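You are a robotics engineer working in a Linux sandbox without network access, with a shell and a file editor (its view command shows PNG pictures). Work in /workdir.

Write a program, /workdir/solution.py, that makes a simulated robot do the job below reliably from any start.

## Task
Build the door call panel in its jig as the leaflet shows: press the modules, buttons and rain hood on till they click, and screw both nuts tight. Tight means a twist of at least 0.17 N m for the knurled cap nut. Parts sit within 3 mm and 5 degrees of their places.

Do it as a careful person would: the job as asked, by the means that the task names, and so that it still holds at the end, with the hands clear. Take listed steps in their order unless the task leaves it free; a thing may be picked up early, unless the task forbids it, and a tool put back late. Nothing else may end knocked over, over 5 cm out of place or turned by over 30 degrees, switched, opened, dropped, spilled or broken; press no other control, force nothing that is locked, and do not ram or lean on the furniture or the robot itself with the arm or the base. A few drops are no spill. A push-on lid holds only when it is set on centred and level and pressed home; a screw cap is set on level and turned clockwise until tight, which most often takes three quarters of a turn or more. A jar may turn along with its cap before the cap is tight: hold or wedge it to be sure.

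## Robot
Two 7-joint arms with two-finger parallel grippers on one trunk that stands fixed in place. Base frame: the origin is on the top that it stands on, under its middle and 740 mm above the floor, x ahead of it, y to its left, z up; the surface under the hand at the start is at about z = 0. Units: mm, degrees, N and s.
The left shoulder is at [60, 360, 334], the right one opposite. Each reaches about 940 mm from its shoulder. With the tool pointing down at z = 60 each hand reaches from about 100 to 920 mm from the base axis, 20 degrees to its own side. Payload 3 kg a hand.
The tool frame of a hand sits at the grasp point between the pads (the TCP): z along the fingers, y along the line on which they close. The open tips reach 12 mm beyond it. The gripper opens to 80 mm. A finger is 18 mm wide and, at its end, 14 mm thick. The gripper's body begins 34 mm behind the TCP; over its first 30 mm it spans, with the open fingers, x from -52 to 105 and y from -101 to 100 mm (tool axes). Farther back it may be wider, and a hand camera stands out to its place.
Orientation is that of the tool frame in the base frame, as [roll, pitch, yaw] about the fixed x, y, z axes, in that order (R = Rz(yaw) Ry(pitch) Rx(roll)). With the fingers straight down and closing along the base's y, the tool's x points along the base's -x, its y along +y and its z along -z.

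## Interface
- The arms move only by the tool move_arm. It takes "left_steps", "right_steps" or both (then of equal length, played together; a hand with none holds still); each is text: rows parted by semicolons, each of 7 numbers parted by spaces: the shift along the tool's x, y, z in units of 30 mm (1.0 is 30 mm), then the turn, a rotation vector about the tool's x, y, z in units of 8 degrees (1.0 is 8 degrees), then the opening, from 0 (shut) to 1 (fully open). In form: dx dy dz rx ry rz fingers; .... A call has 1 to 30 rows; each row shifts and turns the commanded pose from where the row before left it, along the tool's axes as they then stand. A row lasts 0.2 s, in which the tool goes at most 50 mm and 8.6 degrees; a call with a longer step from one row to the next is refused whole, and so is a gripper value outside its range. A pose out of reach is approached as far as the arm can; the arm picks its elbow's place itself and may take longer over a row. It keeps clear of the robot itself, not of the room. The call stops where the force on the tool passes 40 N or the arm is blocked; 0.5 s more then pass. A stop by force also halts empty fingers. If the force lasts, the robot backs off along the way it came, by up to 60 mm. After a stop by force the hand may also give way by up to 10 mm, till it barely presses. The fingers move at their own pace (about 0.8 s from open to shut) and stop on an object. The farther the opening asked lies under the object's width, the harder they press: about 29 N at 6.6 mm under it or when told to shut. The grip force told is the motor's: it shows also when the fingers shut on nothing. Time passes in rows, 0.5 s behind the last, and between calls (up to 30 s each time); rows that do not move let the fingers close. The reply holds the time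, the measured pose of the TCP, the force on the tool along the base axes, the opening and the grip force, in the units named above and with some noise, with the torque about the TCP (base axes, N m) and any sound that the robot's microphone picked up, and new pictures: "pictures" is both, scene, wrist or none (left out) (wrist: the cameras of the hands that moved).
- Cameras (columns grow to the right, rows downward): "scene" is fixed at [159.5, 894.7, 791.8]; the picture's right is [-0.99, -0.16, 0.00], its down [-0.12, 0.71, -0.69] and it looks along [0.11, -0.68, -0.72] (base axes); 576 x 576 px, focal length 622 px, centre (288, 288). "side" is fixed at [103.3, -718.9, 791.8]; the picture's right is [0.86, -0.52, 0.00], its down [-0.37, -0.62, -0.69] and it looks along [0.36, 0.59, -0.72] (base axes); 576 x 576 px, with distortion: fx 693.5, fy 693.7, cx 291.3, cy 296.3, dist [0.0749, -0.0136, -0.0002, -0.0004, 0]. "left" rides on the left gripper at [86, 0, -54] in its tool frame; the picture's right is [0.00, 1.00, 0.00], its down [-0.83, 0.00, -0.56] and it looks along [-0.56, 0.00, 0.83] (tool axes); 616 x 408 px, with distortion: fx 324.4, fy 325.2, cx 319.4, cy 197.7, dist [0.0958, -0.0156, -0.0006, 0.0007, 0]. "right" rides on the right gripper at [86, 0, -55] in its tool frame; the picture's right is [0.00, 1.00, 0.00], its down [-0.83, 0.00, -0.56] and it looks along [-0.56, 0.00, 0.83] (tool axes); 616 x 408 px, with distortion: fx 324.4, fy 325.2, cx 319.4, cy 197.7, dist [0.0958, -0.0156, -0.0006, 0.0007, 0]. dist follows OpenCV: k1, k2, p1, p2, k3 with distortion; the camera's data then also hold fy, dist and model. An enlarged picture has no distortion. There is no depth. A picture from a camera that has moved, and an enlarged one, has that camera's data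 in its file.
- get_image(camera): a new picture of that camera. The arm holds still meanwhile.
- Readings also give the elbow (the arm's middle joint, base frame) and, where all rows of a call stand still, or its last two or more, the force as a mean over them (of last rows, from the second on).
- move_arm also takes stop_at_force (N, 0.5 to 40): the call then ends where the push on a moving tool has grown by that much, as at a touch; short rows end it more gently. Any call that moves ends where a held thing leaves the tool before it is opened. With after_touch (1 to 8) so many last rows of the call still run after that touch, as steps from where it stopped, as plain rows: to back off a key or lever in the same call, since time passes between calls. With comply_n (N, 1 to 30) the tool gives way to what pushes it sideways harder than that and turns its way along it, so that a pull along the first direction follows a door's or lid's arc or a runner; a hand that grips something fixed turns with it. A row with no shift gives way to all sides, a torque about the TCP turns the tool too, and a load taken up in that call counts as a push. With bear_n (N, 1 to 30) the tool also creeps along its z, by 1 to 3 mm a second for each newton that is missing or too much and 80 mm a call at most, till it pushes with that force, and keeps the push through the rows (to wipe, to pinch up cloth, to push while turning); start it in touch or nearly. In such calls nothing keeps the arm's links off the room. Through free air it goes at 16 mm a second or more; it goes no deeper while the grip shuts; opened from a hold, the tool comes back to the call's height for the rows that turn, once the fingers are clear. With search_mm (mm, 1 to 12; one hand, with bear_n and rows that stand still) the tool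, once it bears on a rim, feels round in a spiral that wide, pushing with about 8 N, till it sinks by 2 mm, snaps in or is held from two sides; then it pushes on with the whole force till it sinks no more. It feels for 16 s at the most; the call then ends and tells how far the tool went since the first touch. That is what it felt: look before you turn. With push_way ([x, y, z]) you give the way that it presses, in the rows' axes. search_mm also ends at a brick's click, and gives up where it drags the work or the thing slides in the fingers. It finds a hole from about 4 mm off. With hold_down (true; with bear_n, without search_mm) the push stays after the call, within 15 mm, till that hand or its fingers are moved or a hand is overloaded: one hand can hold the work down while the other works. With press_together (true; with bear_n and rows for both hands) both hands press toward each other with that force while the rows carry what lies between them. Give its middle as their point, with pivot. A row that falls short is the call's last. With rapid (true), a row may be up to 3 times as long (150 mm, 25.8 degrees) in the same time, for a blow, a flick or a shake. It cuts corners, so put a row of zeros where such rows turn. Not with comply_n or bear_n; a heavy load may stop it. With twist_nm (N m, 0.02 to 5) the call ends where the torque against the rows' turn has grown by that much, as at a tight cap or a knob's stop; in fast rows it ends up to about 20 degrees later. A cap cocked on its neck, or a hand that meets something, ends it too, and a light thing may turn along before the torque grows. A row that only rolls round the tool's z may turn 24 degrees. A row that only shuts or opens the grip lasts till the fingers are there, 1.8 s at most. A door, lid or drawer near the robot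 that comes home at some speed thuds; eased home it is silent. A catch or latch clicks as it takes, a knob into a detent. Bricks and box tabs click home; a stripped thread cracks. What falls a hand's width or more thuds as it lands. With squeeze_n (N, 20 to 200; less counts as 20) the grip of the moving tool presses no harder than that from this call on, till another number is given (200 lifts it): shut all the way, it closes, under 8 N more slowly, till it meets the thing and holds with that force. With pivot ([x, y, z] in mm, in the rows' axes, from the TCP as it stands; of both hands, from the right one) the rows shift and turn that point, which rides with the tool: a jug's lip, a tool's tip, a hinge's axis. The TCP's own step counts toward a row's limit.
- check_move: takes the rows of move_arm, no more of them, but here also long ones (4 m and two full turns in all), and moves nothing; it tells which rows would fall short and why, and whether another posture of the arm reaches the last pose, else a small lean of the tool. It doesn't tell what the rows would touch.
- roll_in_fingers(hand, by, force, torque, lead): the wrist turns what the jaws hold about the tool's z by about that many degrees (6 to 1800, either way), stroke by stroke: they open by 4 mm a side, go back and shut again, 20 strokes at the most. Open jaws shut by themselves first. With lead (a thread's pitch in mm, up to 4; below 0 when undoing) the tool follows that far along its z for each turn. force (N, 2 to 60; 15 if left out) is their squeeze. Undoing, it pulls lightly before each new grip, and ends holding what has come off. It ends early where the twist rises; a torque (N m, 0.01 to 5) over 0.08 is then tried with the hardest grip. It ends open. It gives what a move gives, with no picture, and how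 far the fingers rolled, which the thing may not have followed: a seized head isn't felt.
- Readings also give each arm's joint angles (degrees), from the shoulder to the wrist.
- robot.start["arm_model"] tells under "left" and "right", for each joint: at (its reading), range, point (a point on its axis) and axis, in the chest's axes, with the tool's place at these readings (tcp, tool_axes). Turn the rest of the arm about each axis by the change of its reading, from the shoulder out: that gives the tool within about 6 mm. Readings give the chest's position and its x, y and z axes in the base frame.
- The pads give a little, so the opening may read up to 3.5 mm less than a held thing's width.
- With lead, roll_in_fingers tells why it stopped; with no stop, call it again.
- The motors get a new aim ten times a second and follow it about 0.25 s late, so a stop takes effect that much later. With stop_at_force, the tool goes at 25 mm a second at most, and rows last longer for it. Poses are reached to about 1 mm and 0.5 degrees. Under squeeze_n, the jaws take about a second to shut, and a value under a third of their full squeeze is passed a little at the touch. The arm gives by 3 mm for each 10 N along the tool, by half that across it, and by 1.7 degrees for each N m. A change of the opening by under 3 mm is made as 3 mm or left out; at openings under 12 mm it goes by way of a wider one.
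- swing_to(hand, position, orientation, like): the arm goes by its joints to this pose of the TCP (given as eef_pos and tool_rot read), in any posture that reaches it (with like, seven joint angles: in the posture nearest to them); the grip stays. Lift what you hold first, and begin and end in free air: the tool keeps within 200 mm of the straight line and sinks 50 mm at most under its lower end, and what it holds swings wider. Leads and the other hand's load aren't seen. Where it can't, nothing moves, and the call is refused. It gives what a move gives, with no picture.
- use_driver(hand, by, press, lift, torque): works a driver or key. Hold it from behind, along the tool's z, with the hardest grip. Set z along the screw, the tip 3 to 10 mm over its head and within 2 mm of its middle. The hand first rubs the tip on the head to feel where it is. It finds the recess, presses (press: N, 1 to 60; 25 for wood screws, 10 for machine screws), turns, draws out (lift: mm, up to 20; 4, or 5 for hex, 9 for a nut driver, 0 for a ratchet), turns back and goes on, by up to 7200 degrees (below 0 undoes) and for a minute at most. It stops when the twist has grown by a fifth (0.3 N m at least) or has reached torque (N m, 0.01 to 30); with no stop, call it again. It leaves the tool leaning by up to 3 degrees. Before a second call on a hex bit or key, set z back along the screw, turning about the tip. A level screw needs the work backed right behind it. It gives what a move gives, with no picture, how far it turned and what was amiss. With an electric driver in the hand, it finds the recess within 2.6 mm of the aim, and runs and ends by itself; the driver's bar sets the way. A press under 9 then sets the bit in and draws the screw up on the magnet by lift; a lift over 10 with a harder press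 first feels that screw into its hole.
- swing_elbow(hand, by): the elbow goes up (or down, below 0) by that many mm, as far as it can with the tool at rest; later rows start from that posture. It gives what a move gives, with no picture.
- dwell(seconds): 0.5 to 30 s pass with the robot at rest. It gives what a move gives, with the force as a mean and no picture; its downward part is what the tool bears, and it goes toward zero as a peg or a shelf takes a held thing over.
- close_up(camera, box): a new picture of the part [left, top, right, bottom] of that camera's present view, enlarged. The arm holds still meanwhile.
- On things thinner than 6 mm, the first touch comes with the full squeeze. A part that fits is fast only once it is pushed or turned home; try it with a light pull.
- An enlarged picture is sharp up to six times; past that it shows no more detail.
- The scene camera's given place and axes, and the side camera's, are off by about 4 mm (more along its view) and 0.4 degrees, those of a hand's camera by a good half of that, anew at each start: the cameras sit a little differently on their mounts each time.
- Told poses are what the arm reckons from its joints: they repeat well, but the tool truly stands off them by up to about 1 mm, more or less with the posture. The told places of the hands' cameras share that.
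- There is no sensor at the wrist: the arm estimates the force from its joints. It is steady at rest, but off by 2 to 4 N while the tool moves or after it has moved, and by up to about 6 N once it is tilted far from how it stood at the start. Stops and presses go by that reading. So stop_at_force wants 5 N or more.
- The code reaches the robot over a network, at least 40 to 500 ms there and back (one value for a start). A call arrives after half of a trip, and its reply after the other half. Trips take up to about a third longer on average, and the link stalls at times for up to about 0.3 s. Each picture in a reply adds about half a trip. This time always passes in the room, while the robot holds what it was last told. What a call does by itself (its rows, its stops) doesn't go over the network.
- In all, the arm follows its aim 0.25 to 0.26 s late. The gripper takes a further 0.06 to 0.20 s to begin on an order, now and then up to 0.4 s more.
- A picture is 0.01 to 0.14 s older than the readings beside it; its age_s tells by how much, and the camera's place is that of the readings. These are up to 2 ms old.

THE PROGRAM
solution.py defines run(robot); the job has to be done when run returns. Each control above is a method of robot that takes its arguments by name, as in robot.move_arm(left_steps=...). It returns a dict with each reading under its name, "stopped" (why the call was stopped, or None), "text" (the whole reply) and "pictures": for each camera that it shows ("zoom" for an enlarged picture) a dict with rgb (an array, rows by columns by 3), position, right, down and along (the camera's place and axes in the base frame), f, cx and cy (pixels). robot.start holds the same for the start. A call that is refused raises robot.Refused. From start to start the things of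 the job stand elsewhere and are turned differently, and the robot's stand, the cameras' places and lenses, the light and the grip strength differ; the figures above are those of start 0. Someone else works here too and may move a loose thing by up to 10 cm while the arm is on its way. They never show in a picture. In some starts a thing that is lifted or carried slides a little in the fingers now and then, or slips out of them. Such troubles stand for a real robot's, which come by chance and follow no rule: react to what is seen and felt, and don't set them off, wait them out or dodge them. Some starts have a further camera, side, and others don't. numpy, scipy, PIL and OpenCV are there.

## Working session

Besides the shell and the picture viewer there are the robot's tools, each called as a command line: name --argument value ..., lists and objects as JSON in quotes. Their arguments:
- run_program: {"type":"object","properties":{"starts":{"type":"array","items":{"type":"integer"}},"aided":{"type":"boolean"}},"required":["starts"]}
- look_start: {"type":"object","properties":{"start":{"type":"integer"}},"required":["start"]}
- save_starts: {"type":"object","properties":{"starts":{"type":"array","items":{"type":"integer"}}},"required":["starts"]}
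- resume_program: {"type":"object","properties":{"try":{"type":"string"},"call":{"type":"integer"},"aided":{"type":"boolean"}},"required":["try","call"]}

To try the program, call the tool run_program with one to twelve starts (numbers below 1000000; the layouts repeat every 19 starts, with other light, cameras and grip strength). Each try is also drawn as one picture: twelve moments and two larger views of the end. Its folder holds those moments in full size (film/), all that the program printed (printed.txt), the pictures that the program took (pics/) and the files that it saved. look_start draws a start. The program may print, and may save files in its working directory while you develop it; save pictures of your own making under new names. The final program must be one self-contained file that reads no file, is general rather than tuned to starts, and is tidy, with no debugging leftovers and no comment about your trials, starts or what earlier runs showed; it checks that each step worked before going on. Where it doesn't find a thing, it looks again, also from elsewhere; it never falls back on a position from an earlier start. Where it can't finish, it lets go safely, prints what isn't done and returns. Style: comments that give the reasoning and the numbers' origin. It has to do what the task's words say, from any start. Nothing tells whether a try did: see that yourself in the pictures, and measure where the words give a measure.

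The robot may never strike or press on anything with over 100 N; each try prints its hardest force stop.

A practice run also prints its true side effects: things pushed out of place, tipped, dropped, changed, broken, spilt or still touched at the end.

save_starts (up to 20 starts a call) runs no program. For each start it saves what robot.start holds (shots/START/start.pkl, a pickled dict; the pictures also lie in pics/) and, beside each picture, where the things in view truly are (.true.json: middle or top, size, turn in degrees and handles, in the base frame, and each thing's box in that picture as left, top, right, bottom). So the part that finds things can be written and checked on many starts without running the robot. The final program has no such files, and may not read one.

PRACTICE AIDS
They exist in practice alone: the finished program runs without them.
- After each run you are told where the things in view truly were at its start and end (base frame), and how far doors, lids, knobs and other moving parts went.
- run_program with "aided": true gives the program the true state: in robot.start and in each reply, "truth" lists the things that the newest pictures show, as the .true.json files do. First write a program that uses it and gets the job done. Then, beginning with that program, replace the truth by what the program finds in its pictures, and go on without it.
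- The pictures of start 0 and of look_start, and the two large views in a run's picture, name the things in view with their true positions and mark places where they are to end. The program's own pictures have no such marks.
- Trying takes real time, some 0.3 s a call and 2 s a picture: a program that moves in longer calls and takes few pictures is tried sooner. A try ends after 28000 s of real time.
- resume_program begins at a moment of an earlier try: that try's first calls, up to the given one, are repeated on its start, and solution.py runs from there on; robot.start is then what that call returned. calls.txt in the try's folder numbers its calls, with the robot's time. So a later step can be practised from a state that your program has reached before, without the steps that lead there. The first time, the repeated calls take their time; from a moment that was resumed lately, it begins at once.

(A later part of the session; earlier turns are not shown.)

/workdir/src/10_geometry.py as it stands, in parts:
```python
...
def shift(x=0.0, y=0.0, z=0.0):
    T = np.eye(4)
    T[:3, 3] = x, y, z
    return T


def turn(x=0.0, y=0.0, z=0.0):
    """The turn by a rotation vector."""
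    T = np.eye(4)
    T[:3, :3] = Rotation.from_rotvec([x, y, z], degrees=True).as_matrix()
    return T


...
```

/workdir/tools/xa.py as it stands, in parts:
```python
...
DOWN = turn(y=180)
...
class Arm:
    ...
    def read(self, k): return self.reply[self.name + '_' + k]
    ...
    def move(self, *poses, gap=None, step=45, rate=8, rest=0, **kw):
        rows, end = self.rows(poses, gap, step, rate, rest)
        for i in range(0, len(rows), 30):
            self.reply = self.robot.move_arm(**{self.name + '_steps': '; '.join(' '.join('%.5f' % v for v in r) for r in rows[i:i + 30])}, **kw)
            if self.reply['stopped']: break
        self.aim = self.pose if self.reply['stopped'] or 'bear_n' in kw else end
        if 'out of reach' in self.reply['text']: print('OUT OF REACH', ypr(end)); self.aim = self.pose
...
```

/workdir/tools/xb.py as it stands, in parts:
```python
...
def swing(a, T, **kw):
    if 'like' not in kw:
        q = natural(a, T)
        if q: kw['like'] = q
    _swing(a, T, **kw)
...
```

```bash
cd /workdir; cat src/30_fit.py src/50_chain.py
```

```text
# ---------------------------------------------------------------------------------------------
# Fitting a shape's edges to pictures
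# ---------------------------------------------------------------------------------------------

class View:
    """An undistorted picture with its camera's pose (x right, y down, z along the view)."""

    def __init__(self, picture, mount=np.eye(4), blockers=()):
        self.rgb = np.asarray(picture['rgb'])
        self.f = picture['f']
        self.centre = np.array([picture['cx'], picture['cy']]) - 0.5    # pixel middles at integers
        told = shift(*picture['position'])
        axes = np.column_stack([picture[k] for k in ('right', 'down', 'along')])
        told[:3, :3] = Rotation.from_matrix(axes).as_matrix()
        self.told, self.pose = told, told @ mount
        self.blockers = list(blockers)      # (shape, pose) of what may stand in the way
        # The logarithm makes an edge as strong in the shade as in the light; the offset keeps
        # the grain in black areas from counting.
        self.log = cv2.GaussianBlur(np.log(self.rgb.astype(np.float32) + 25), (0, 0), 0.9)

    @property
    def eye(self):
        return self.pose[:3, 3]

    def project(self, points):
        p = apply(inverse(self.pose), points)
        return self.f * p[..., :2] / np.maximum(p[..., 2:], 1.0) + self.centre

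    def inside(self, uv, margin=0):
        rows, cols = self.rgb.shape[:2]
        return ((uv >= margin) & (uv <= np.array([cols, rows]) - 1 - margin)).all(-1)

    def blocked(self, points):
        hidden = np.zeros(len(points), bool)
        for shape, T in self.blockers:
            back = inverse(T)
            hidden |= shape.hides(apply(back, self.eye), apply(back, points))
        return hidden

    def visible(self, shape, T):
        """Indices of the shape's edge points that this view shows."""
        points = apply(T, shape.points)
        index = np.flatnonzero(self.inside(self.project(points), 4))
        index = index[~shape.hides(apply(inverse(T), self.eye), shape.points[index])]
        return index[~self.blocked(points[index])]


def sample(image, uv):
    """Bilinear samples of an image at an n x m x 2 array of pixel places."""
    uv = uv.astype(np.float32)
    return cv2.remap(image, uv[..., 0], uv[..., 1], cv2.INTER_LINEAR,
                     borderMode=cv2.BORDER_REPLICATE)


def match_edges(view, points, tangents, spread):
    """Look across each model edge for edges in the picture, within about 2.5 spreads (mm).

    Gives per point the direction in space that moves it across its edge, how far the picture's
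    edge lies that way (mm), and a weight from 0 (nothing there) to 1.
    """
    uv = view.project(points)
    along = view.project(points + 0.1 * tangents) - uv
    scale = view.f / np.maximum((points - view.eye) @ view.pose[:3, 2], 1.0)     # px per mm
    length = np.linalg.norm(along, axis=1) + 1e-9
    along /= length[:, None]
    across = along[:, ::-1] * [-1, 1]
    sigma = np.maximum(spread * scale, 0.9)[:, None]
    reach = int(min(2.5 * sigma.max(), 80)) + 2
    steps = np.arange(-reach, reach + 1.0)
    grid = uv[:, None] + across[:, None] * steps[None, :, None]
    side = 1.5 * along[:, None]
    before, here, after = (sample(view.log, grid + k * side) for k in (-1, 0, 1))
    profile = (before + here + after) / 3
    slope = np.linalg.norm(profile[:, 2:] - profile[:, :-2], axis=2) / 2
    # An edge that crosses the model's at a wide angle belongs to something else.
    lengthwise = np.linalg.norm(after - before, axis=2)[:, 2:-2] / 3
    left, peak, right = slope[:, :-2], slope[:, 1:-1], slope[:, 2:]
    is_peak = (peak > left) & (peak >= right) & (lengthwise < 0.7 * peak)
    place = steps[2:-2] + 0.5 * (left - right) / np.minimum(left - 2 * peak + right, -1e-9)
    place = np.where(is_peak, place, 0)
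    # Grain gives slopes up to about 0.015 per pixel, real edges 0.04 and more.
    strength = is_peak * peak ** 3 / (peak ** 3 + 0.03 ** 3)
    belief = strength * np.exp(-0.5 * (place / sigma) ** 2)
    total = belief.sum(1)
    offset = (belief * place).sum(1) / (total + 1e-9)
    weight = total / (total + 0.15) * (length > 0.02 * scale)
    slant = (across * (uv - view.centre)).sum(1, keepdims=True) / view.f
    direction = np.hstack([across, -slant]) @ view.pose[:3, :3].T
    return direction, offset / scale, weight, belief.max(1)


def edge_equations(view, shape, T, index, spread, centre):
    """Least-squares rows for a nudge of T about the centre: Jacobian, offsets, weights, support."""
    points = apply(T, shape.points[index])
    direction, offset, weight, support = match_edges(
        view, points, shape.tangents[index] @ T[:3, :3].T, spread)
    jacobian = np.hstack([direction, np.cross(points - centre, direction) * math.pi / 180])
    return jacobian, offset, weight, support


def fit_pose(shape, guess, views, freedom, spreads=(2.0, 1.2, 0.7, 0.4, 0.25, 0.15)):
    """Pull a guessed pose onto the pictures' edges, narrowing the search step by step.

    freedom: how far the pose may be off the guess, along and about the base axes.
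    Gives the pose and the share of the visible edge points that lie on a picture's edge.
    """
    T, prior = guess, np.diag(1 / np.square(freedom))
    home = apply(guess, shape.middle)
    support = [np.zeros(1)]
    for spread in spreads:
        shown = [(v, v.visible(shape, T)) for v in views]
        shown = [(v, index) for v, index in shown if len(index) >= 8]
        if not shown:
            return guess, 0.0
        for _ in range(3):
            centre = apply(T, shape.middle)
            A, b = prior.copy(), prior @ np.r_[home - centre, rotvec(guess @ inverse(T))]
            support = []
            for view, index in shown:
                J, offset, weight, seen = edge_equations(view, shape, T, index, spread, centre)
                # Neighbouring points share their errors, so each counts for less than one.
                weight = weight / (0.3 + 2 * spread) ** 2
                A += J.T @ (J * weight[:, None])
                b += J.T @ (weight * offset)
                support.append(seen)
            T = nudge(T, np.linalg.solve(A, b), centre)
    return T, float(np.concatenate(support).mean())


# ---------------------------------------------------------------------------------------------
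# The arms' kinematics, to choose postures and to keep the links off the room
# ---------------------------------------------------------------------------------------------

class Chain:
    """One arm, built from robot.start['arm_model']. All methods take many postures at once."""

    def __init__(self, model, chest):
        self.at = np.array(model['at'])
        self.limits = np.array(model['range'])
        self.points = np.array(model['point']) + chest
        self.axes = np.array(model['axis']) / np.linalg.norm(model['axis'], axis=1)[:, None]
        self.tool = shift(*(np.array(model['tcp']) + chest))
        self.tool[:3, :3] = Rotation.from_matrix(np.array(model['tool_axes']).T).as_matrix()
        self.shoulder = self.points[0]
        self.cross = np.cross(np.eye(3), self.axes[:, None])

    def forward(self, q):
        """Tool positions, tool axes, and the joints' points and axes."""
        angle = np.radians(np.atleast_2d(q) - self.at)[..., None, None]
        R, p = np.broadcast_to(np.eye(3), (len(angle), 3, 3)), np.zeros((len(angle), 3))
        points, axes = [], []
        for i, K in enumerate(self.cross):
            points.append(R @ self.points[i] + p)
            axes.append(R @ self.axes[i])
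            R = R @ (np.eye(3) + np.sin(angle[:, i]) * K + (1 - np.cos(angle[:, i])) * K @ K)
            p = points[-1] - R @ self.points[i]
        return R @ self.tool[:3, 3] + p, R @ self.tool[:3, :3], np.stack(points, 1), np.stack(axes, 1)

    def solve(self, T, seeds, rounds=40, margin=3.0):
        """Damped Newton steps from each seed; gives the postures and which of them reach T."""
        low, high = self.limits[:, 0] + margin, self.limits[:, 1] - margin
        q = np.clip(np.atleast_2d(seeds), low, high).astype(float)
        for _ in range(rounds):
            p, R, points, axes = self.forward(q)
            # A turn is weighed as the way it makes 250 mm out, about the hand's length.
            error = np.hstack([T[..., :3, 3] - p, 250 * Rotation.from_matrix(
                T[..., :3, :3] @ R.transpose(0, 2, 1)).as_rotvec()])
            miss = np.linalg.norm(error, axis=1)
            if miss.max() < 0.3:
                break
            J = np.concatenate([np.cross(axes, p[:, None] - points), 250 * axes], 2)
            for _ in range(2):      # the second pass leaves out joints that run into a limit
                step = J @ np.linalg.solve(J.transpose(0, 2, 1) @ J + 100 * np.eye(6), error[..., None])
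                step = np.degrees(step[..., 0])
                J = J * ~(((q <= low) & (step < 0)) | ((q >= high) & (step > 0)))[..., None]
            q = np.clip(q + step / np.maximum(np.abs(step).max(1, keepdims=True) / 25, 1), low, high)
        return q, miss < 1.0
```

```bash
cd /workdir; cat tools/xa.py tools/xb.py tools/mk.sh tools/dev.py tools/layouts.py
```

```text
np.set_printoptions(precision=2, suppress=True, linewidth=170)
DOWN = turn(y=180)
CAM = np.eye(4); CAM[:3, :3] = np.array([[0, 1, 0], [-.8281, 0, -.5605], [-.5605, 0, .8281]]).T; CAM[:3, 3] = 86, 0, -54.5
def ypr(T): return str(np.r_[T[:3,3],Rotation.from_matrix(T[:3,:3]).as_euler('xyz',degrees=True)].round(2).tolist())
def fmt(T): return str(np.r_[T[:3,3],rotvec(T)].round(2).tolist())
def from_ypr(v):
    T = shift(*v[:3]); T[:3, :3] = Rotation.from_euler('xyz', v[3:], degrees=True).as_matrix(); return T

class Arm:
    def __init__(self, robot, name):
        self.robot, self.name, self.reply = robot, name, robot.start
        self.mount = np.eye(4); self.aim = self.pose; self.gap = min(80, self.read('opening')); self.n = 0
    def read(self, k): return self.reply[self.name + '_' + k]
    @property
    def pose(self): return from_ypr(np.r_[self.read('eef_pos'), self.read('tool_rot')])
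    def st(self, tag=''):
        r = self.reply
        extra = [l[:150] for l in r['text'].split('\n') if not l.startswith(('left_', 'right_', 'chest', 'time', 'stops so')) and 'joints allow' not in l]
        print(tag, r['time'], ypr(self.pose), 'F', self.read('contact_force'), 'M', self.read('moment'), 'o', self.read('opening'), self.read('grip_force'), extra)
    def rows(self, poses, gap=None, step=45, rate=8, rest=0):
        if gap is not None: self.gap = gap
        rows, A = [], self.aim
        for B in poses:
            d, a = apart(A, B); n = max(1, math.ceil(d / step), math.ceil(a / rate)); s = difference(A, B) / n
            for i in range(n):
                C = nudge(A, s); D = inverse(A) @ C; A = C
                rows.append([*D[:3, 3] / 30, *rotvec(D) / 8, self.gap / 80])
        rows += [[0] * 6 + [self.gap / 80]] * rest
        return rows, A
    def move(self, *poses, gap=None, step=45, rate=8, rest=0, **kw):
        rows, end = self.rows(poses, gap, step, rate, rest)
        for i in range(0, len(rows), 30):
            self.reply = self.robot.move_arm(**{self.name + '_steps': '; '.join(' '.join('%.5f' % v for v in r) for r in rows[i:i + 30])}, **kw)
            if self.reply['stopped']: break
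        self.aim = self.pose if self.reply['stopped'] or 'bear_n' in kw else end
        if 'out of reach' in self.reply['text']: print('OUT OF REACH', ypr(end)); self.aim = self.pose
    def grip(self, gap, **kw): self.move(gap=gap, rest=1, **kw)
    def swing(self, T, **kw):
        self.reply = self.robot.swing_to(hand=self.name, position=T[:3, 3].tolist(), orientation=Rotation.from_matrix(T[:3, :3]).as_euler('xyz', degrees=True).tolist(), **kw)
        self.aim = T
    def zoom(self, points, margin=10, most=6):
        p = apply(inverse(self.pose @ CAM), points); xy = p[:, :2] / np.maximum(p[:, 2:], 1)
        r2 = (xy ** 2).sum(1, keepdims=True).clip(max=1.5)
        uv = 324.8 * xy * (1 + .0958 * r2 - .0156 * r2 ** 2) + [319.4, 197.7]
        lo, hi = np.clip(uv.min(0) - margin, 0, [616, 408]), np.clip(uv.max(0) + margin, 0, [616, 408])
        half = np.maximum((hi - lo) / 2, np.array([308, 204]) / most); mid = np.clip((lo + hi) / 2, half, [616, 408] - half)
        r = self.robot.close_up(camera=self.name, box=[int(v) for v in np.r_[mid - half, mid + half]])
        return View(r['pictures']['zoom'], self.mount)
    def show(self, view, items):
        im = view.rgb.copy()
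        for shape, T in items:
            for u, v in view.project(apply(T, shape.points[view.visible(shape, T)])):
                cv2.circle(im, (int(u * 16), int(v * 16)), 12, (255, 0, 255), -1, cv2.LINE_AA, 4)
        self.n += 1
        cv2.imwrite('o%s%02d.png' % (self.name[0], self.n), im[..., ::-1])

def view_pose(target, dist, az, el):
    T = turn(z=az) @ turn(y=34.1 - el) @ DOWN
    C = T @ CAM
    return shift(*(np.array(target, float) - C[:3, 2] * dist - C[:3, 3])) @ T

def calibrate(views, shape, T, spreads=(3, 2, 1.5, 1, .7, .5, .3, .2)):
    mount = np.eye(4); own = np.zeros((len(views), 6)); n = 12 + own.size
    sig = np.r_[[2.5] * 3 + [.3] * 3, [50, 50, .7, .05, .05, 50], np.tile([.3] * 3 + [.03] * 3, len(views))]
    T0 = T
    for spread in np.repeat(spreads, 2):
        A = np.diag(1 / sig ** 2); b = -A @ np.r_[mount[:3, 3], rotvec(mount), difference(T0, T), own.ravel()]
        for i, v in enumerate(views):
            v.pose = nudge(v.told @ mount, own[i]); idx = v.visible(shape, T)
            J, off, w, sup = edge_equations(v, shape, T, idx, spread, T[:3, 3])
            g = J[:, :3]; c = np.cross(apply(T, shape.points[idx]) - v.eye, g) * math.pi / 180
            D = np.zeros((len(idx), n)); D[:, :12] = np.hstack([-g @ v.pose[:3, :3], -c @ v.pose[:3, :3], J]); D[:, 12 + 6 * i:18 + 6 * i] = -np.hstack([g, c])
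            w = w / (.3 + 2 * spread) ** 2
            A += D.T @ (D * w[:, None]); b += D.T @ (w * off)
        x = np.linalg.solve(A, b)
        mount = mount @ shift(*x[:3]) @ turn(*x[3:6]); T = nudge(T, x[6:12]); own += x[12:].reshape(-1, 6)
    print('mount', fmt(mount), 'thing', ypr(T), 'own', own.std(0), 'sd', np.sqrt(np.diag(np.linalg.inv(A)))[:12])
    return mount, T

NAMES={'panel backplate':'backplate','long bus board':'board','panel fascia':'fascia','camera module':'camera','speaker module':'speaker','reader module':'reader','knurled cap nut':'nut','rain hood':'hood','red flat button':'red','yellow flat button':'yellow','green flat button':'green','blue flat button':'blue'}
FLAT = [20, 20, .5, .1, .1, 20]
FREE = [3, 3, 3, 3, 3, 3]
def look(a, name, T, freedom=FLAT, spreads=(2.0, 1.2, 0.7, 0.4, 0.25, 0.15), tag=''):
    s = SHAPES[name]; v = a.zoom(apply(T, s.corners), 20)
    T1, sup = fit_pose(s, T, [v], freedom, spreads); a.show(v, [(s, T1)])
    print('look', tag, name, a.n, ypr(T1), 'moved', difference(T, T1), 'support %.2f' % sup)
    return T1
def up(a, z): a.move(shift(0, 0, z - a.aim[2, 3]) @ a.aim)

def pick(a, name, P, G, width, clear=10):
    T = P @ G
    a.swing(shift(0, 0, 90) @ T); a.grip(min(80, width + 2 * clear))
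    P = look(a, name, P); T = P @ G
    a.move(shift(0, 0, 20) @ T); a.move(T, step=10); a.st('at grasp')
    a.grip(0, squeeze_n=40); a.st('shut')
    G = inverse(P) @ a.pose
    a.move(shift(0, 0, 80) @ a.aim, step=20); a.st('lifted')
    P = look(a, name, a.pose @ inverse(G), FREE, tag='held')
    return inverse(P) @ a.pose

def place(a, name, G, P, under, U, width, hover=20):
    a.swing(shift(0, 0, 80) @ P @ G)
    a.move(shift(0, 0, hover) @ P @ G, step=20); a.st('hover')
    H = look(a, name, a.pose @ inverse(G), FREE, tag='held'); G = inverse(H) @ a.pose
    a.move(shift(0, 0, -3) @ P @ G, step=5, stop_at_force=8); a.st('down')
    print('part vs place', difference(P, a.pose @ inverse(G)))
    a.grip(width + 12); a.st('open')
    a.move(shift(0, 0, 90) @ a.aim, step=20)
    return look(a, name, P, FREE, tag='placed')


def press(a, T, name, h=25):
    a.grip(0)
    top = T @ shift(0, 0, h + 12) @ DOWN
    a.move(shift(0, 0, 10) @ top, step=20)
    a.move(shift(0, 0, -8) @ top, step=1.5, stop_at_force=30); a.st('pressed')
    a.move(shift(0, 0, 70) @ top, step=20, gap=60)

def touch(a, x, y, z, yaw, tag):
    top = shift(x, y, z + 12) @ turn(z=yaw) @ DOWN
    a.swing(shift(0, 0, 70) @ top); a.grip(0)
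    a.move(shift(0, 0, 5) @ top, step=20)
    a.move(rest=10, bear_n=6); a.st('touch ' + tag)
    a.move(shift(0, 0, 70) @ top, step=20)

def shot(R, p, az, el, d, r):
    try: R.swing(view_pose(p, d, az, el))
    except R.robot.Refused as e: print(e); return
    return R.zoom(np.array(p) + r * np.array(list(itertools.product((-1, 1), repeat=3))), 0)
def truth(robot, *names):
    for t in robot.get_image(camera='scene')['truth']:
        if any(n in t['name'] for n in names): print({k: v for k, v in t.items() if k != 'box'})

MODEL = {'left': {'at': [37.45, 4.25, 4.35, 114.96, -0.37, 60.82, 41.99], 'range': [[-164.0, 164.0], [-99.0, 99.0], [-164.0, 164.0], [6.0, 174.0], [-164.0, 164.0], [-33.0, 179.0], [-209.0, 119.0]], 'point': [[60.0, 360.0, 0.0], [60.0, 360.0, 0.0], [78.6, 345.8, 315.2], [139.9, 290.9, 309.1], [419.4, 40.2, 193.8], [419.4, 40.2, 193.8], [484.8, -18.6, 86.7]], 'axis': [[0.0, 0.0, -1.0], [0.6081, 0.7939, 0.0], [-0.0588, 0.0451, -0.9973], [0.6664, 0.7456, -0.0056], [-0.649, 0.5838, 0.4878], [0.6688, 0.7435, 0.0], [0.0002, -0.0002, 1.0]], 'slides': [False, False, False, False, False, False, False], 'tcp': [484.8, -18.6, -13.3], 'tool_axes': [[-1.0, -0.0003, 0.0002], [-0.0003, 1.0, 0.0002], [-0.0002, 0.0002, -1.0]]}, 'right': {'at': [0.36, -32.38, -0.44, 149.49, -0.29, 62.95, 0.05], 'range': [[-164.0, 164.0], [-99.0, 99.0], [-164.0, 164.0], [6.0, 174.0], [-164.0, 164.0], [-33.0, 179.0], [-209.0, 119.0]], 'point': [[60.0, -360.0, 0.0], [60.0, -360.0, 0.0], [-109.2, -361.1, 266.9], [-39.5, -361.3, 311.1], [339.9, -360.9, 209.5], [339.9, -360.9, 209.5], [427.7, -360.7, 102.4]], 'axis': [[0.0, 0.0, 1.0], [-0.0064, 1.0, 0.0], [-0.5355, -0.0034, 0.8446], [0.0001, 1.0, 0.0041], [0.8901, 0.0018, -0.4558], [-0.0023, 1.0, -0.0004], [-0.0013, -0.0004, -1.0]], 'slides':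 [False, False, False, False, False, False, False], 'tcp': [427.6, -360.8, 2.4], 'tool_axes': [[-1.0, -0.0013, 0.0013], [-0.0013, 1.0, -0.0004], [-0.0013, -0.0004, -1.0]]}}
def natural(a, T):
    c = Chain(MODEL[a.name], np.array([0, 0, 334.]))
    az = heading(T[:3, 3] - c.shoulder) * c.axes[0, 2]
    q, ok = c.solve(T, [[az, 10, 0, 120, 0, 50, j] for j in (-180, -110, -45, 20, 90)])
    q = q[ok]
    if not len(q): print('no natural posture'); return None
    return q[np.argmin(np.abs(q[:, 6] + 45) + 2 * np.abs(q[:, 2]))].round(1).tolist()
_swing = Arm.swing
def swing(a, T, **kw):
    if 'like' not in kw:
        q = natural(a, T)
        if q: kw['like'] = q
    _swing(a, T, **kw)
Arm.swing = swing
#!/bin/sh
cd /workdir; cat src/10* src/20* src/30* src/50* tools/xa.py "$@" > solution.py
import sys, glob, json, os
sys.path.insert(0,'/workdir/tools')
from ld import load
for _f in sorted(glob.glob('/workdir/src/*.py')):
    exec(compile(open(_f).read(),_f,'exec'),globals())
from PIL import Image
def overlay(view, items, scale=1):
    im=cv2.resize(view.rgb,None,fx=scale,fy=scale,interpolation=cv2.INTER_CUBIC)
    for shape,T in items:
        idx=view.visible(shape,T)
        for u,v in (view.project(apply(T,shape.points[idx]))+.5)*scale-.5:
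            cv2.circle(im,(int(u*16),int(v*16)),14,(255,0,255),-1,cv2.LINE_AA,4)
    return im
def sheet(ims,out,cols,scale=1.0):
    ims=[cv2.resize(i,None,fx=scale,fy=scale,interpolation=cv2.INTER_AREA) for i in ims]
    w=max(i.shape[1] for i in ims); h=max(i.shape[0] for i in ims); rows=(len(ims)+cols-1)//cols
    M=np.zeros((h*rows,w*cols,3),np.uint8)
    for k,i in enumerate(ims): M[(k//cols)*h:(k//cols)*h+i.shape[0],(k%cols)*w:(k%cols)*w+i.shape[1]]=i
    Image.fromarray(M).save(out)
def fmt(T): return str(np.r_[T[:3,3],rotvec(T)].round(2).tolist())
def ypr(T): return str(np.r_[T[:3,3],Rotation.from_matrix(T[:3,:3]).as_euler('xyz',degrees=True)].round(2).tolist())
import json,glob
JIG={}
def layout(s):
    things={}
    for f in sorted(glob.glob('/workdir/shots/%d/pics/*.true.json'%s)):
        for t in json.load(open(f))['things']:
            things[(t['name'],tuple(t['centre']))]=t
    return list(things.values())
SHORT={'panel backplate':'backplate','long bus board':'board','panel fascia':'fascia','camera module':'camera','speaker module':'speaker','reader module':'reader','knurled cap nut':'nut','rain hood':'hood','red flat button':'red','yellow flat button':'yellow','green flat button':'green','blue flat button':'blue','leaflet':'leaflet','sealed screw tub':'tub','wire reel':'reel'}
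if __name__=='__main__':
    for s in range(19):
        L=sorted(layout(s),key=lambda t:list(SHORT).index(t['name']) if t['name'] in SHORT else 99)
        print(s,' '.join('%s(%d,%d,%d)'%(SHORT.get(t['name'],t['name'])[:3],t['centre'][0],t['centre'][1],t['yaw']) for t in L))
```

```bash
cd /workdir; ls runs view shots | head -120; python3 tools/layouts.py; cat tools/x8.py tools/x7.py; tail -30 runs/018*/calls.txt
```

```text
runs:
002_start4
003_start4
004_start4
005_start4
006_start4
007_start1
008_start13
009_start18
010_start18
011_start18
012_start18
013_start18
014_start18
015_start18
016_start18
017_start18
018_start18

shots:
0
1
10
11
12
13
14
15
16
17
18
2
3
4
5
6
7
8
9

view:
a.png
b.png
c.png
d.png
mountL.npy
0 bac(335,101,-94) boa(348,469,87) fas(432,94,-81) cam(631,-230,68) spe(367,-191,137) rea(181,-202,-134) nut(455,-219,49) nut(457,-159,-128) hoo(302,-286,-149) red(372,-246,-1) yel(458,-270,-118) gre(318,-113,31) blu(188,102,135) lea(629,195,-96) tub(696,-400,-86) ree(686,-510,-83)
1 bac(339,197,-95) boa(246,518,-19) fas(460,156,97) cam(120,-23,123) spe(339,-88,51) rea(238,-162,-54) nut(238,-37,98) nut(280,-95,159) hoo(455,-220,174) red(372,-188,-35) yel(92,-154,-126) gre(485,-287,-26) blu(305,-252,-57) lea(642,131,-98) tub(696,-350,-86) ree(686,-460,-83)
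2 bac(330,84,-90) boa(461,369,-9) fas(471,118,-91) cam(324,-313,-162) spe(529,-307,99) rea(477,-178,-149) nut(403,-218,-68) nut(164,-16,-79) hoo(306,-222,-94) red(345,-129,-70) yel(401,20,-20) gre(428,-281,-62) blu(472,-382,-151) lea(648,35,-87) tub(696,-450,-86) ree(686,-560,-83)
3 bac(388,16,-90) boa(171,201,59) fas(457,119,-92) cam(445,-127,9) spe(191,-313,113) rea(486,-393,55) nut(349,-313,65) nut(441,-234,109) hoo(247,-526,-85) red(467,-310,70) yel(385,-396,-102) gre(172,-235,-17) blu(365,-215,-162) lea(645,-1,-98)
4 bac(356,270,-88) boa(169,540,-116) fas(435,274,-88) cam(513,-26,7) spe(205,-93,-92) rea(407,65,-173) nut(38,-77,85) nut(373,8,46) hoo(415,-176,96) red(155,136,-134) yel(440,-92,39) gre(517,101,161) blu(142,36,104) lea(643,365,-97) tub(696,-250,-86) ree(686,-360,-83)
5 bac(359,318,-81) boa(277,593,48) fas(468,442,-88) cam(505,-20,-48) spe(295,-129,125) rea(277,-266,7) nut(417,-231,-146) nut(220,25,-175) hoo(343,-39,-37) red(102,202,68) yel(129,64,-22) gre(442,224,42) blu(381,113,149) lea(646,265,-91) tub(696,-250,-86) ree(686,-360,-83)
6 bac(344,181,-88) boa(357,591,127) fas(439,266,87) cam(300,-125,167) spe(400,-5,-120) rea(187,-62,76) nut(374,-213,-174) nut(454,47,1) hoo(450,-201,116) red(246,-73,115) yel(304,-58,-18) gre(368,-145,98) blu(493,-303,34) lea(655,157,-83) tub(696,-350,-86) ree(686,-460,-83)
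7 bac(353,278,97) boa(418,579,92) fas(437,223,-89) cam(299,-210,178) spe(407,-58,160) rea(470,-39,-141) nut(320,-55,-62) nut(404,6,153) hoo(97,118,-168) red(158,-120,-129) yel(327,71,134) gre(176,105,-99) blu(548,-178,93) lea(629,262,-76) tub(696,-300,-86) ree(686,-410,-83)
8 bac(353,301,-96) boa(245,691,-9) fas(447,261,-93) cam(386,-52,78) spe(532,88,-166) rea(395,7,73) nut(199,131,-62) nut(645,70,42) hoo(367,-230,-63) red(305,-99,58) yel(108,-218,135) gre(294,-31,-50) blu(132,108,66) lea(641,348,-79) tub(696,-250,-86) ree(686,-360,-83)
9 bac(346,123,-93) boa(365,414,4) fas(436,92,-95) cam(188,-112,-124) spe(282,-123,99) rea(329,-185,-169) nut(432,-126,157) nut(47,-91,42) hoo(423,-245,84) red(163,120,141) yel(334,-329,43) gre(186,11,-43) blu(212,-242,-92) lea(612,172,-88) tub(696,-350,-86) ree(686,-460,-83)
10 bac(347,82,-91) boa(381,500,167) fas(439,215,-92) cam(180,-19,-163) spe(295,-219,133) rea(175,-158,-56) nut(301,-126,133) nut(198,-92,163) hoo(494,-193,51) red(377,-146,-147) yel(453,0,53) gre(135,114,-15) blu(195,87,-68) lea(656,160,-84) tub(696,-300,-86) ree(686,-410,-83)
11 bac(354,289,-81) boa(347,644,122) fas(458,318,-86) cam(119,-60,154) spe(220,-208,130) rea(462,-12,5) nut(316,94,108) nut(477,-212,-102) hoo(322,-179,-154) red(544,-138,0) yel(378,-25,23) gre(173,6,-91) blu(383,41,-20) lea(645,235,-94) tub(696,-250,-86) ree(686,-360,-83)
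12 bac(344,217,-85) boa(434,500,159) fas(484,178,-79) cam(134,57,-91) spe(261,2,32) rea(367,-11,72) nut(197,-137,161) nut(467,-4,-24) hoo(591,-170,177) red(336,-157,-85) yel(455,-99,154) gre(56,112,-89) blu(373,-74,64) lea(665,200,-91) tub(696,-300,-86) ree(686,-410,-83)
13 bac(309,254,-90) boa(252,504,-172) fas(393,213,-87) cam(271,-162,-72) spe(286,-98,-179) rea(439,-278,25) nut(218,-174,-149) nut(524,-66,-148) hoo(369,-143,-88) red(322,-229,-152) yel(489,-200,63) gre(242,-36,94) blu(307,14,-26) lea(605,205,-91) tub(646,-300,-86) ree(636,-410,-83)
14 bac(354,267,-91) boa(389,636,93) fas(451,274,-94) cam(470,49,-66) spe(519,-55,95) rea(337,-179,28) nut(523,-143,-18) nut(349,-99,-106) hoo(177,-229,66) red(427,1,91) yel(330,-11,-102) gre(209,-7,171) blu(212,-156,104) lea(658,133,-88) tub(696,-250,-86) ree(686,-360,-83)
15 bac(298,273,-83) boa(317,520,156) fas(422,209,-92) cam(544,-79,-178) spe(338,-226,142) rea(230,-127,55) nut(373,-119,77) nut(387,-40,130) hoo(291,31,34) red(159,-58,-134) yel(121,-7,-92) gre(151,-213,-87) blu(424,-117,4) lea(612,274,-93) tub(646,-300,-86) ree(636,-410,-83)
16 bac(361,207,-95) boa(346,639,23) fas(441,260,-89) cam(257,7,180) spe(197,-206,-96) rea(107,-139,99) nut(495,-97,-178) nut(388,-137,128) hoo(427,5,-45) red(496,256,7) yel(299,-148,-168) gre(498,136,106) blu(106,17,-38) lea(635,253,-91) tub(696,-250,-86) ree(686,-360,-83)
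17 bac(326,310,-90) boa(196,511,-169) fas(431,350,-77) cam(264,47,149) spe(328,-198,44) rea(399,73,-115) nut(193,206,49) nut(97,-11,-42) hoo(411,-49,-100) red(455,-148,12) yel(176,83,-4) gre(343,-75,0) blu(173,-21,126) lea(637,133,-87) tub(696,-250,-86)
18 bac(345,41,-96) boa(322,329,-51) fas(456,91,-89) cam(460,-260,108) spe(363,-207,60) rea(489,-110,141) nut(279,-226,-1) nut(359,-431,85) hoo(70,-211,42) red(487,-194,-22) yel(432,-330,47) gre(173,-79,138) blu(431,-190,97) lea(666,24,-93) tub(696,-450,-86)

def run(robot):
    L, R = Arm(robot, 'left'), Arm(robot, 'right')
    R.grip(34)
    R.move(R.aim @ turn(z=-60))
    R.grip(0, squeeze_n=200); R.st('shut')
    for i in range(10):
        R.move(R.aim @ turn(z=2), rest=2); R.st('creep')
    truth(robot, 'nut')
    R.grip(40)
    R.move(shift(0, 0, 80) @ R.aim, step=10)
    R.swing(shift(400, -600, 400) @ turn(z=-35) @ DOWN); print(R.read('joint angles'))
    H = on_table(69, -212, 42)
    L.reply = R.reply
    L.swing(shift(250, -100, 300) @ turn(z=-70) @ DOWN)
    for name, base in (('back', shift(-26, 0, 36) @ turn(z=90)), ('sides', shift(-10, 0, 34))):
        for flip in (0, 180):
            for lean in (-30, 0, 30):
                T = H @ base @ turn(y=lean) @ turn(z=flip) @ DOWN
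                rows, _ = L.rows([T], step=4000, rate=400)
                t = robot.check_move(left_steps='; '.join(' '.join('%.5f' % v for v in r) for r in rows))['text']
                print(name, flip, lean, t[:260])

def run(robot):
    L, R = Arm(robot, 'left'), Arm(robot, 'right')
    T = shift(255.2, -80.6, 62.4) @ turn(z=120) @ DOWN
    R.move(shift(0, 0, 80) @ R.aim, step=10)
    R.swing(shift(0, 0, 80) @ T); print(R.read('joint angles'))
    R.move(shift(0, 0, 20) @ T); R.move(T, step=5)
    for k in range(10):
        R.grip(0, squeeze_n=40); R.st('shut')
        for i in range(4):
            R.move(R.aim @ turn(z=30) @ shift(0, 0, 1 / 12), twist_nm=0.45, rate=4); R.st('turn')
            if R.reply['stopped']: break
        truth(robot, 'nut'); print(R.read('joint angles'))
        if R.reply['stopped']: break
        R.grip(34)
        R.move(R.aim @ turn(z=-120), rate=8)
    for i in range(15):
        R.move(R.aim @ turn(z=2), rest=2); R.st('creep')
        if i % 2 == 0: truth(robot, 'nut')
    truth(robot, 'nut', 'backplate')
441 792.6 s move_arm
442 794.9 s move_arm
443 796.0 s move_arm
444 797.3 s move_arm
445 798.6 s move_arm
446 800.0 s move_arm
447 801.3 s move_arm
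448 802.6 s move_arm
449 804.0 s move_arm
450 805.3 s move_arm
451 806.6 s move_arm
452 808.0 s move_arm
453 809.3 s move_arm
454 809.5 s get_image
455 810.9 s move_arm
456 813.2 s move_arm
457 816.5 s swing_to
458 820.4 s swing_to
459 820.7 s check_move
460 820.9 s check_move
461 821.2 s check_move
462 821.4 s check_move
463 821.6 s check_move
464 821.9 s check_move
465 822.1 s check_move
466 822.3 s check_move
467 822.6 s check_move
468 822.8 s check_move
469 823.0 s check_move
470 823.2 s check_move
```

View /workdir/start0/pics/000_scene.png

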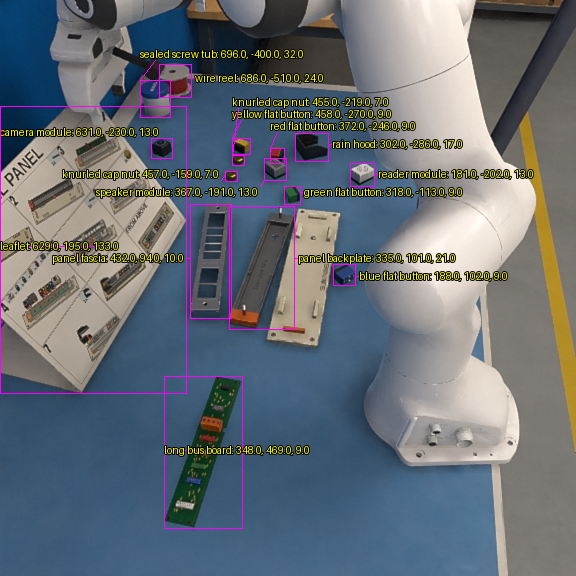

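```bash
cd /workdir; for r in runs/00[2-8]*; do echo $r $(ls $r/pics | grep png | wc -l); done; ls runs/002_start4/pics runs/003_start4/pics | head -80; cat runs/018*/printed.txt | head -40; cat tools/mont.py tools/ld.py
```

```text
runs/002_start4 4
runs/003_start4 14
runs/004_start4 15
runs/005_start4 30
runs/006_start4 45
runs/007_start1 10
runs/008_start13 4
runs/002_start4/pics:
000_left.json
000_left.png
000_right.json
000_right.png
000_scene.json
000_scene.png
000_side.json
000_side.png

runs/003_start4/pics:
000_left.json
000_left.png
000_right.json
000_right.png
000_scene.json
000_scene.png
000_side.json
000_side.png
003_left.json
003_left.png
004_zoom.json
004_zoom.png
005_zoom.json
005_zoom.png
006_zoom.json
006_zoom.png
007_zoom.json
007_zoom.png
008_zoom.json
008_zoom.png
009_zoom.json
009_zoom.png
010_zoom.json
010_zoom.png
012_zoom.json
012_zoom.png
013_zoom.json
013_zoom.png
shut 796.0 [255.3, -80.4, 62.4, 180.0, -0.1, -56.8] F [2.9, 0.2, -0.6] M [0.13, 0.15, 0.23] o 22.6 38.2 []
creep 797.3 [255.2, -80.2, 62.3, 180.0, -0.1, -58.2] F [1.1, 0.2, -0.9] M [0.09, 0.1, 0.43] o 22.6 37.8 []
creep 798.6 [255.2, -80.2, 62.3, 179.9, -0.1, -60.3] F [1.4, -0.7, -1.3] M [0.18, -0.06, 0.43] o 22.7 38.1 []
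creep 800.0 [255.1, -80.1, 62.3, 179.9, -0.1, -62.5] F [1.4, -1.3, -0.8] M [0.14, 0.01, 0.34] o 22.9 38.1 []
creep 801.3 [255.1, -80.2, 62.4, 179.9, -0.1, -64.4] F [1.5, -1.5, -0.7] M [0.23, 0.01, 0.33] o 22.9 37.5 []
creep 802.6 [255.0, -80.2, 62.4, 179.9, -0.1, -66.5] F [0.7, -1.4, -1.0] M [0.26, -0.04, 0.29] o 23.0 37.9 []
creep 804.0 [255.0, -80.2, 62.4, 179.9, -0.1, -68.6] F [1.1, -1.6, -1.2] M [0.19, -0.01, 0.34] o 23.0 37.7 []
creep 805.3 [255.0, -80.2, 62.3, 179.9, -0.1, -70.4] F [0.8, -1.1, -1.0] M [0.23, 0.11, 0.22] o 23.0 37.6 []
creep 806.6 [254.9, -80.1, 62.3, 179.9, -0.1, -72.7] F [0.2, -0.6, -1.3] M [0.25, -0.01, 0.1] o 23.0 38.5 []
creep 808.0 [254.9, -80.0, 62.3, 179.9, -0.1, -74.6] F [0.2, -0.1, -1.4] M [0.05, -0.05, 0.14] o 22.9 38.2 []
creep 809.3 [255.0, -80.6, 62.3, 179.9, 0.0, -76.8] F [0.2, -0.4, -1.6] M [0.13, -0.11, 0.17] o 22.7 38.0 []
{'name': 'knurled cap nut', 'centre': [255.0, -80.0, 52.0], 'size': [24.0, 23.0, 13.0], 'yaw': -15.0, 'tilt': 0, 'foot_top_z': [46.0, 59.0]}
{'name': 'knurled cap nut', 'centre': [359.0, -431.0, 7.0], 'size': [24.0, 23.0, 13.0], 'yaw': 85.0, 'tilt': 0, 'foot_top_z': [0.0, 13.0]}
[-34.3, -25.6, -0.9, 134.7, -0.3, 70.9, -0.1]
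back 0 -30 left hand would fall short: row 1 (row 1: the arm would meet the other arm; short by 135.0 mm and 60.0 degrees; no clear posture reaches the last pose from here)
back 0 0 left hand would fall short: row 1 (row 1: the arm would meet the other arm; short by 144.0 mm and 64.0 degrees; no clear posture reaches the last pose from here)
back 0 30 left hand would fall short: row 1 (row 1: the arm would meet the other arm; short by 177.0 mm and 79.0 degrees; no clear posture reaches the last pose from here)
back 180 -30 left hand would fall short: row 1 (row 1: the arm would meet the other arm; short by 178.0 mm and 19.0 degrees; no clear posture reaches the last pose from here)
back 180 0 left hand would fall short: row 1 (row 1: the arm would meet the other arm; short by 144.0 mm and 9.0 degrees; no clear posture reaches the last pose from here)
back 180 30 left hand would fall short: row 1 (row 1: the arm would meet the robot's body; short by 58.0 mm and 6.0 degrees; no clear posture reaches the last pose from here)
sides 0 -30 left hand would fall short: row 1 (row 1: the arm would meet the other arm; short by 172.0 mm and 57.0 degrees; no clear posture reaches the last pose from here)
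sides 0 0 left hand would fall short: row 1 (row 1: the arm would meet the other arm; short by 122.0 mm and 40.0 degrees; no clear posture reaches the last pose from here)
sides 0 30 left hand would fall short: row 1 (row 1: the arm would meet the robot's body; short by 41.0 mm and 13.0 degrees; no clear posture reaches the last pose from here; it does with the tool turned by [-28.0, 3.0, 11.0] degrees about the base axes)
sides 180 -30 left hand would fall short: row 1 (row 1: the arm would meet the other arm; short by 204.0 mm and 43.0 degrees; no clear posture reaches the last pose from here)
sides 180 0 left hand would fall short: row 1 (row 1: the arm would meet the other arm; short by 121.0 mm and 24.0 degrees; no clear posture reaches the last pose from here)
sides 180 30 left hand would fall short: row 1 (row 1: the arm would meet the robot's body; short by 13.0 mm and 3.0 degrees; no clear posture reaches the last pose from here; it does with the tool turned by [-19.0, -17.0, 15.0] degrees about the base axes)
import sys, numpy as np
from PIL import Image
def mont(files, out, cols, scale=1.0):
    ims=[Image.open(f).convert('RGB') for f in files]
    ims=[i.resize((int(i.width*scale),int(i.height*scale)),Image.LANCZOS) for i in ims]
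    w=max(i.width for i in ims); h=max(i.height for i in ims)
    rows=(len(ims)+cols-1)//cols
    M=Image.new('RGB',(w*cols,h*rows))
    for k,i in enumerate(ims): M.paste(i,((k%cols)*w,(k//cols)*h))
    M.save(out)
if __name__=='__main__':
    mont(sys.argv[4:],sys.argv[1],int(sys.argv[2]),float(sys.argv[3]))
import json, numpy as np, glob
from PIL import Image
def load(png):
    c=json.load(open(png[:-4]+'.json'))
    c={k:(np.array(v) if isinstance(v,list) else v) for k,v in c.items()}
    c['rgb']=np.array(Image.open(png).convert('RGB'))
    return c
def ray(c,u,v):
    return c['along']+c['right']*(u-c['cx'])/c['f']+c['down']*(v-c['cy'])/c.get('fy',c['f'])
def hit(c,u,v,axis,val):
    d=ray(c,u,v); return c['position']+d*(val-c['position'][axis])/d[axis]
```

```bash
cd /workdir; python3 tools/mont.py view/a.png 3 1.0 runs/003_start4/pics/00[4-9]_zoom.png runs/003_start4/pics/01[023]_zoom.png; python3 tools/mont.py view/b.png 4 0.75 runs/004_start4/pics/*zoom.png
```

```text
(no output)
```

View /workdir/view/a.png

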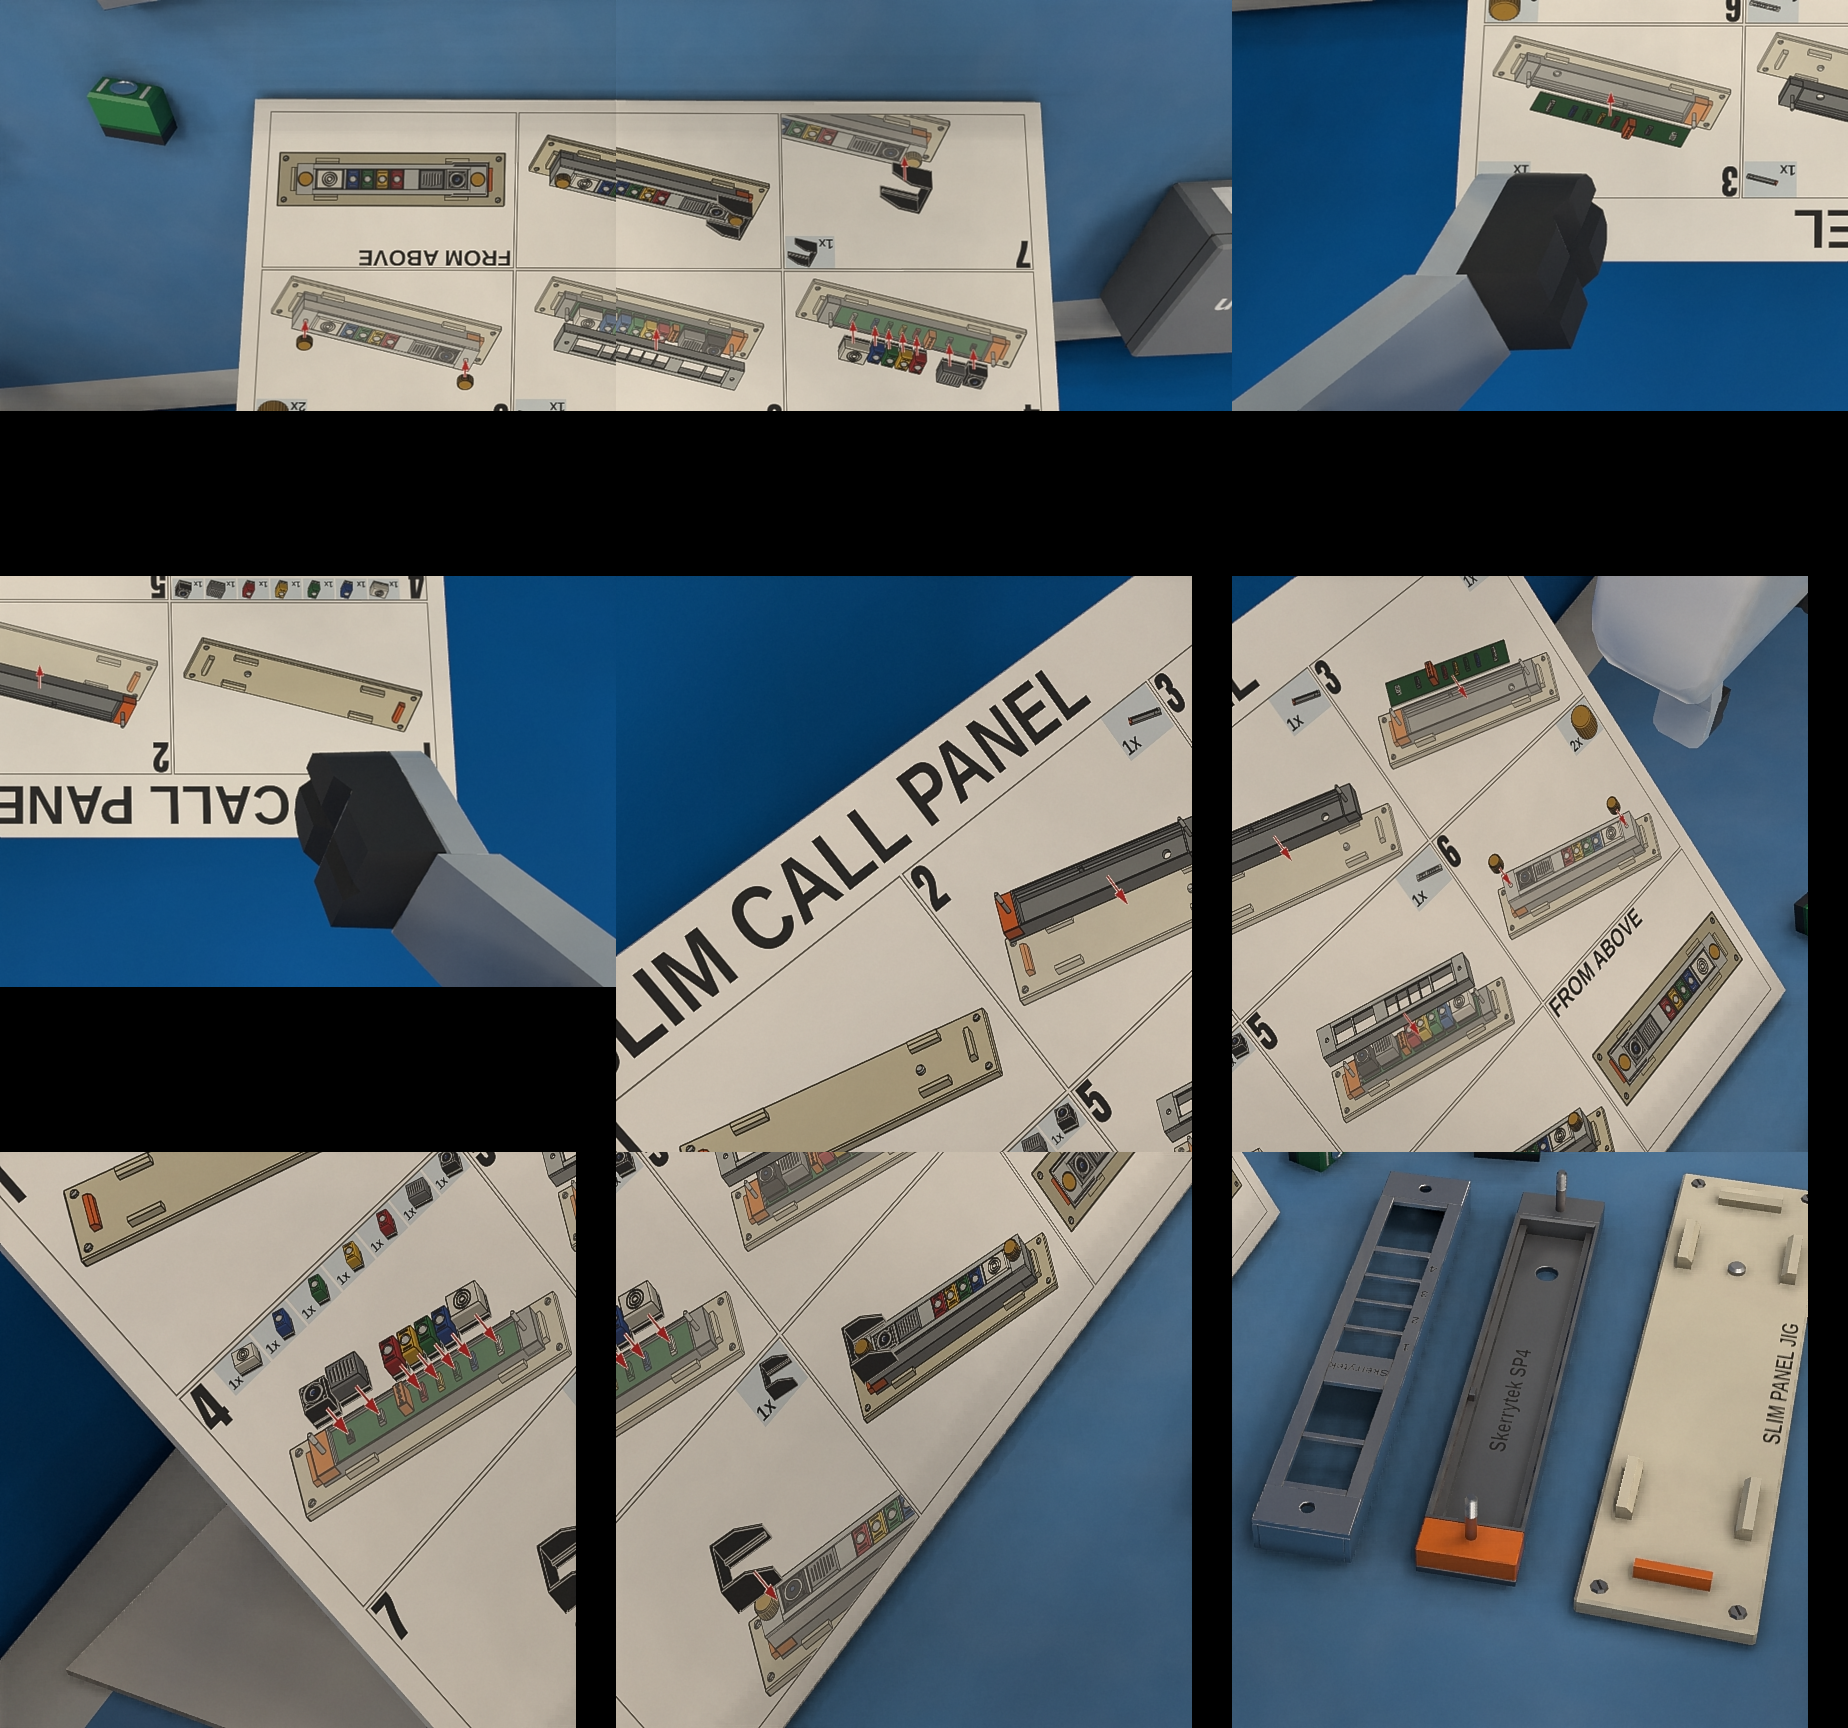

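```bash
cd /workdir; cat > tools/p1.py <<'EOF'
import pickle, re
def text(rows): return '; '.join(' '.join('%.5f' % v for v in r) for r in rows)
def probe(a, poses):
    rows, _ = a.rows(poses, step=4000, rate=400)
    return a.robot.check_move(**{a.name + '_steps': text(rows)})['text']
def run(robot):
    L, R = Arm(robot, 'left'), Arm(robot, 'right')
    L.move(shift(-80, 0, 430 - L.aim[2, 3]) @ L.aim)
    R.reply = L.reply
    R.move(shift(400, -100, 300) @ DOWN); print(R.read('joint angles'))
    out = []
    for j1 in (-45, -90, -135, 0):
        a = math.radians(-j1)
        if j1: L.swing(shift(60 + 400 * math.cos(a), 360 + 400 * math.sin(a), 450) @ turn(z=-j1) @ DOWN, like=[j1, -20, 0, 130, 0, 70, 0])
        else: L.swing(shift(160, 360, 850) @ turn(y=-80) @ DOWN, like=[0, -60, 0, 130, 0, 70, 0])
        print('left', L.read('joint angles'))
        for y in (260, 330, 380):
            for yaw in (0, 45, 90, 135, 180, 225):
                for lean in (0, 25):
                    if lean and yaw in (90, 45, 225, 135) and j1 != -90: continue
                    O = turn(y=lean) @ turn(z=yaw) @ DOWN
                    path = [shift(400, 0, 250) @ turn(z=yaw / 2) @ DOWN, shift(400, y, 150) @ O] + [shift(x, y, 62) @ O for x in np.arange(320, 120, -7.5)]
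                    t = probe(R, path)
                    m = re.search(r'row (\d+)', t)
                    k = int(m.group(1)) if m else None
                    print(j1, y, yaw, lean, None if k is None else path[k - 1][0, 3], re.findall(r'\(row \d+: ([^;]*); short by ([^;)]*)', t)[:1], t[:400] if not out else '')
                    out.append((L.read('joint angles'), R.read('joint angles'), path, t))
    pickle.dump(out, open('probes.pkl', 'wb'))
EOF
tools/mk.sh tools/xb.py tools/p1.py
```

```text
(no output)
```

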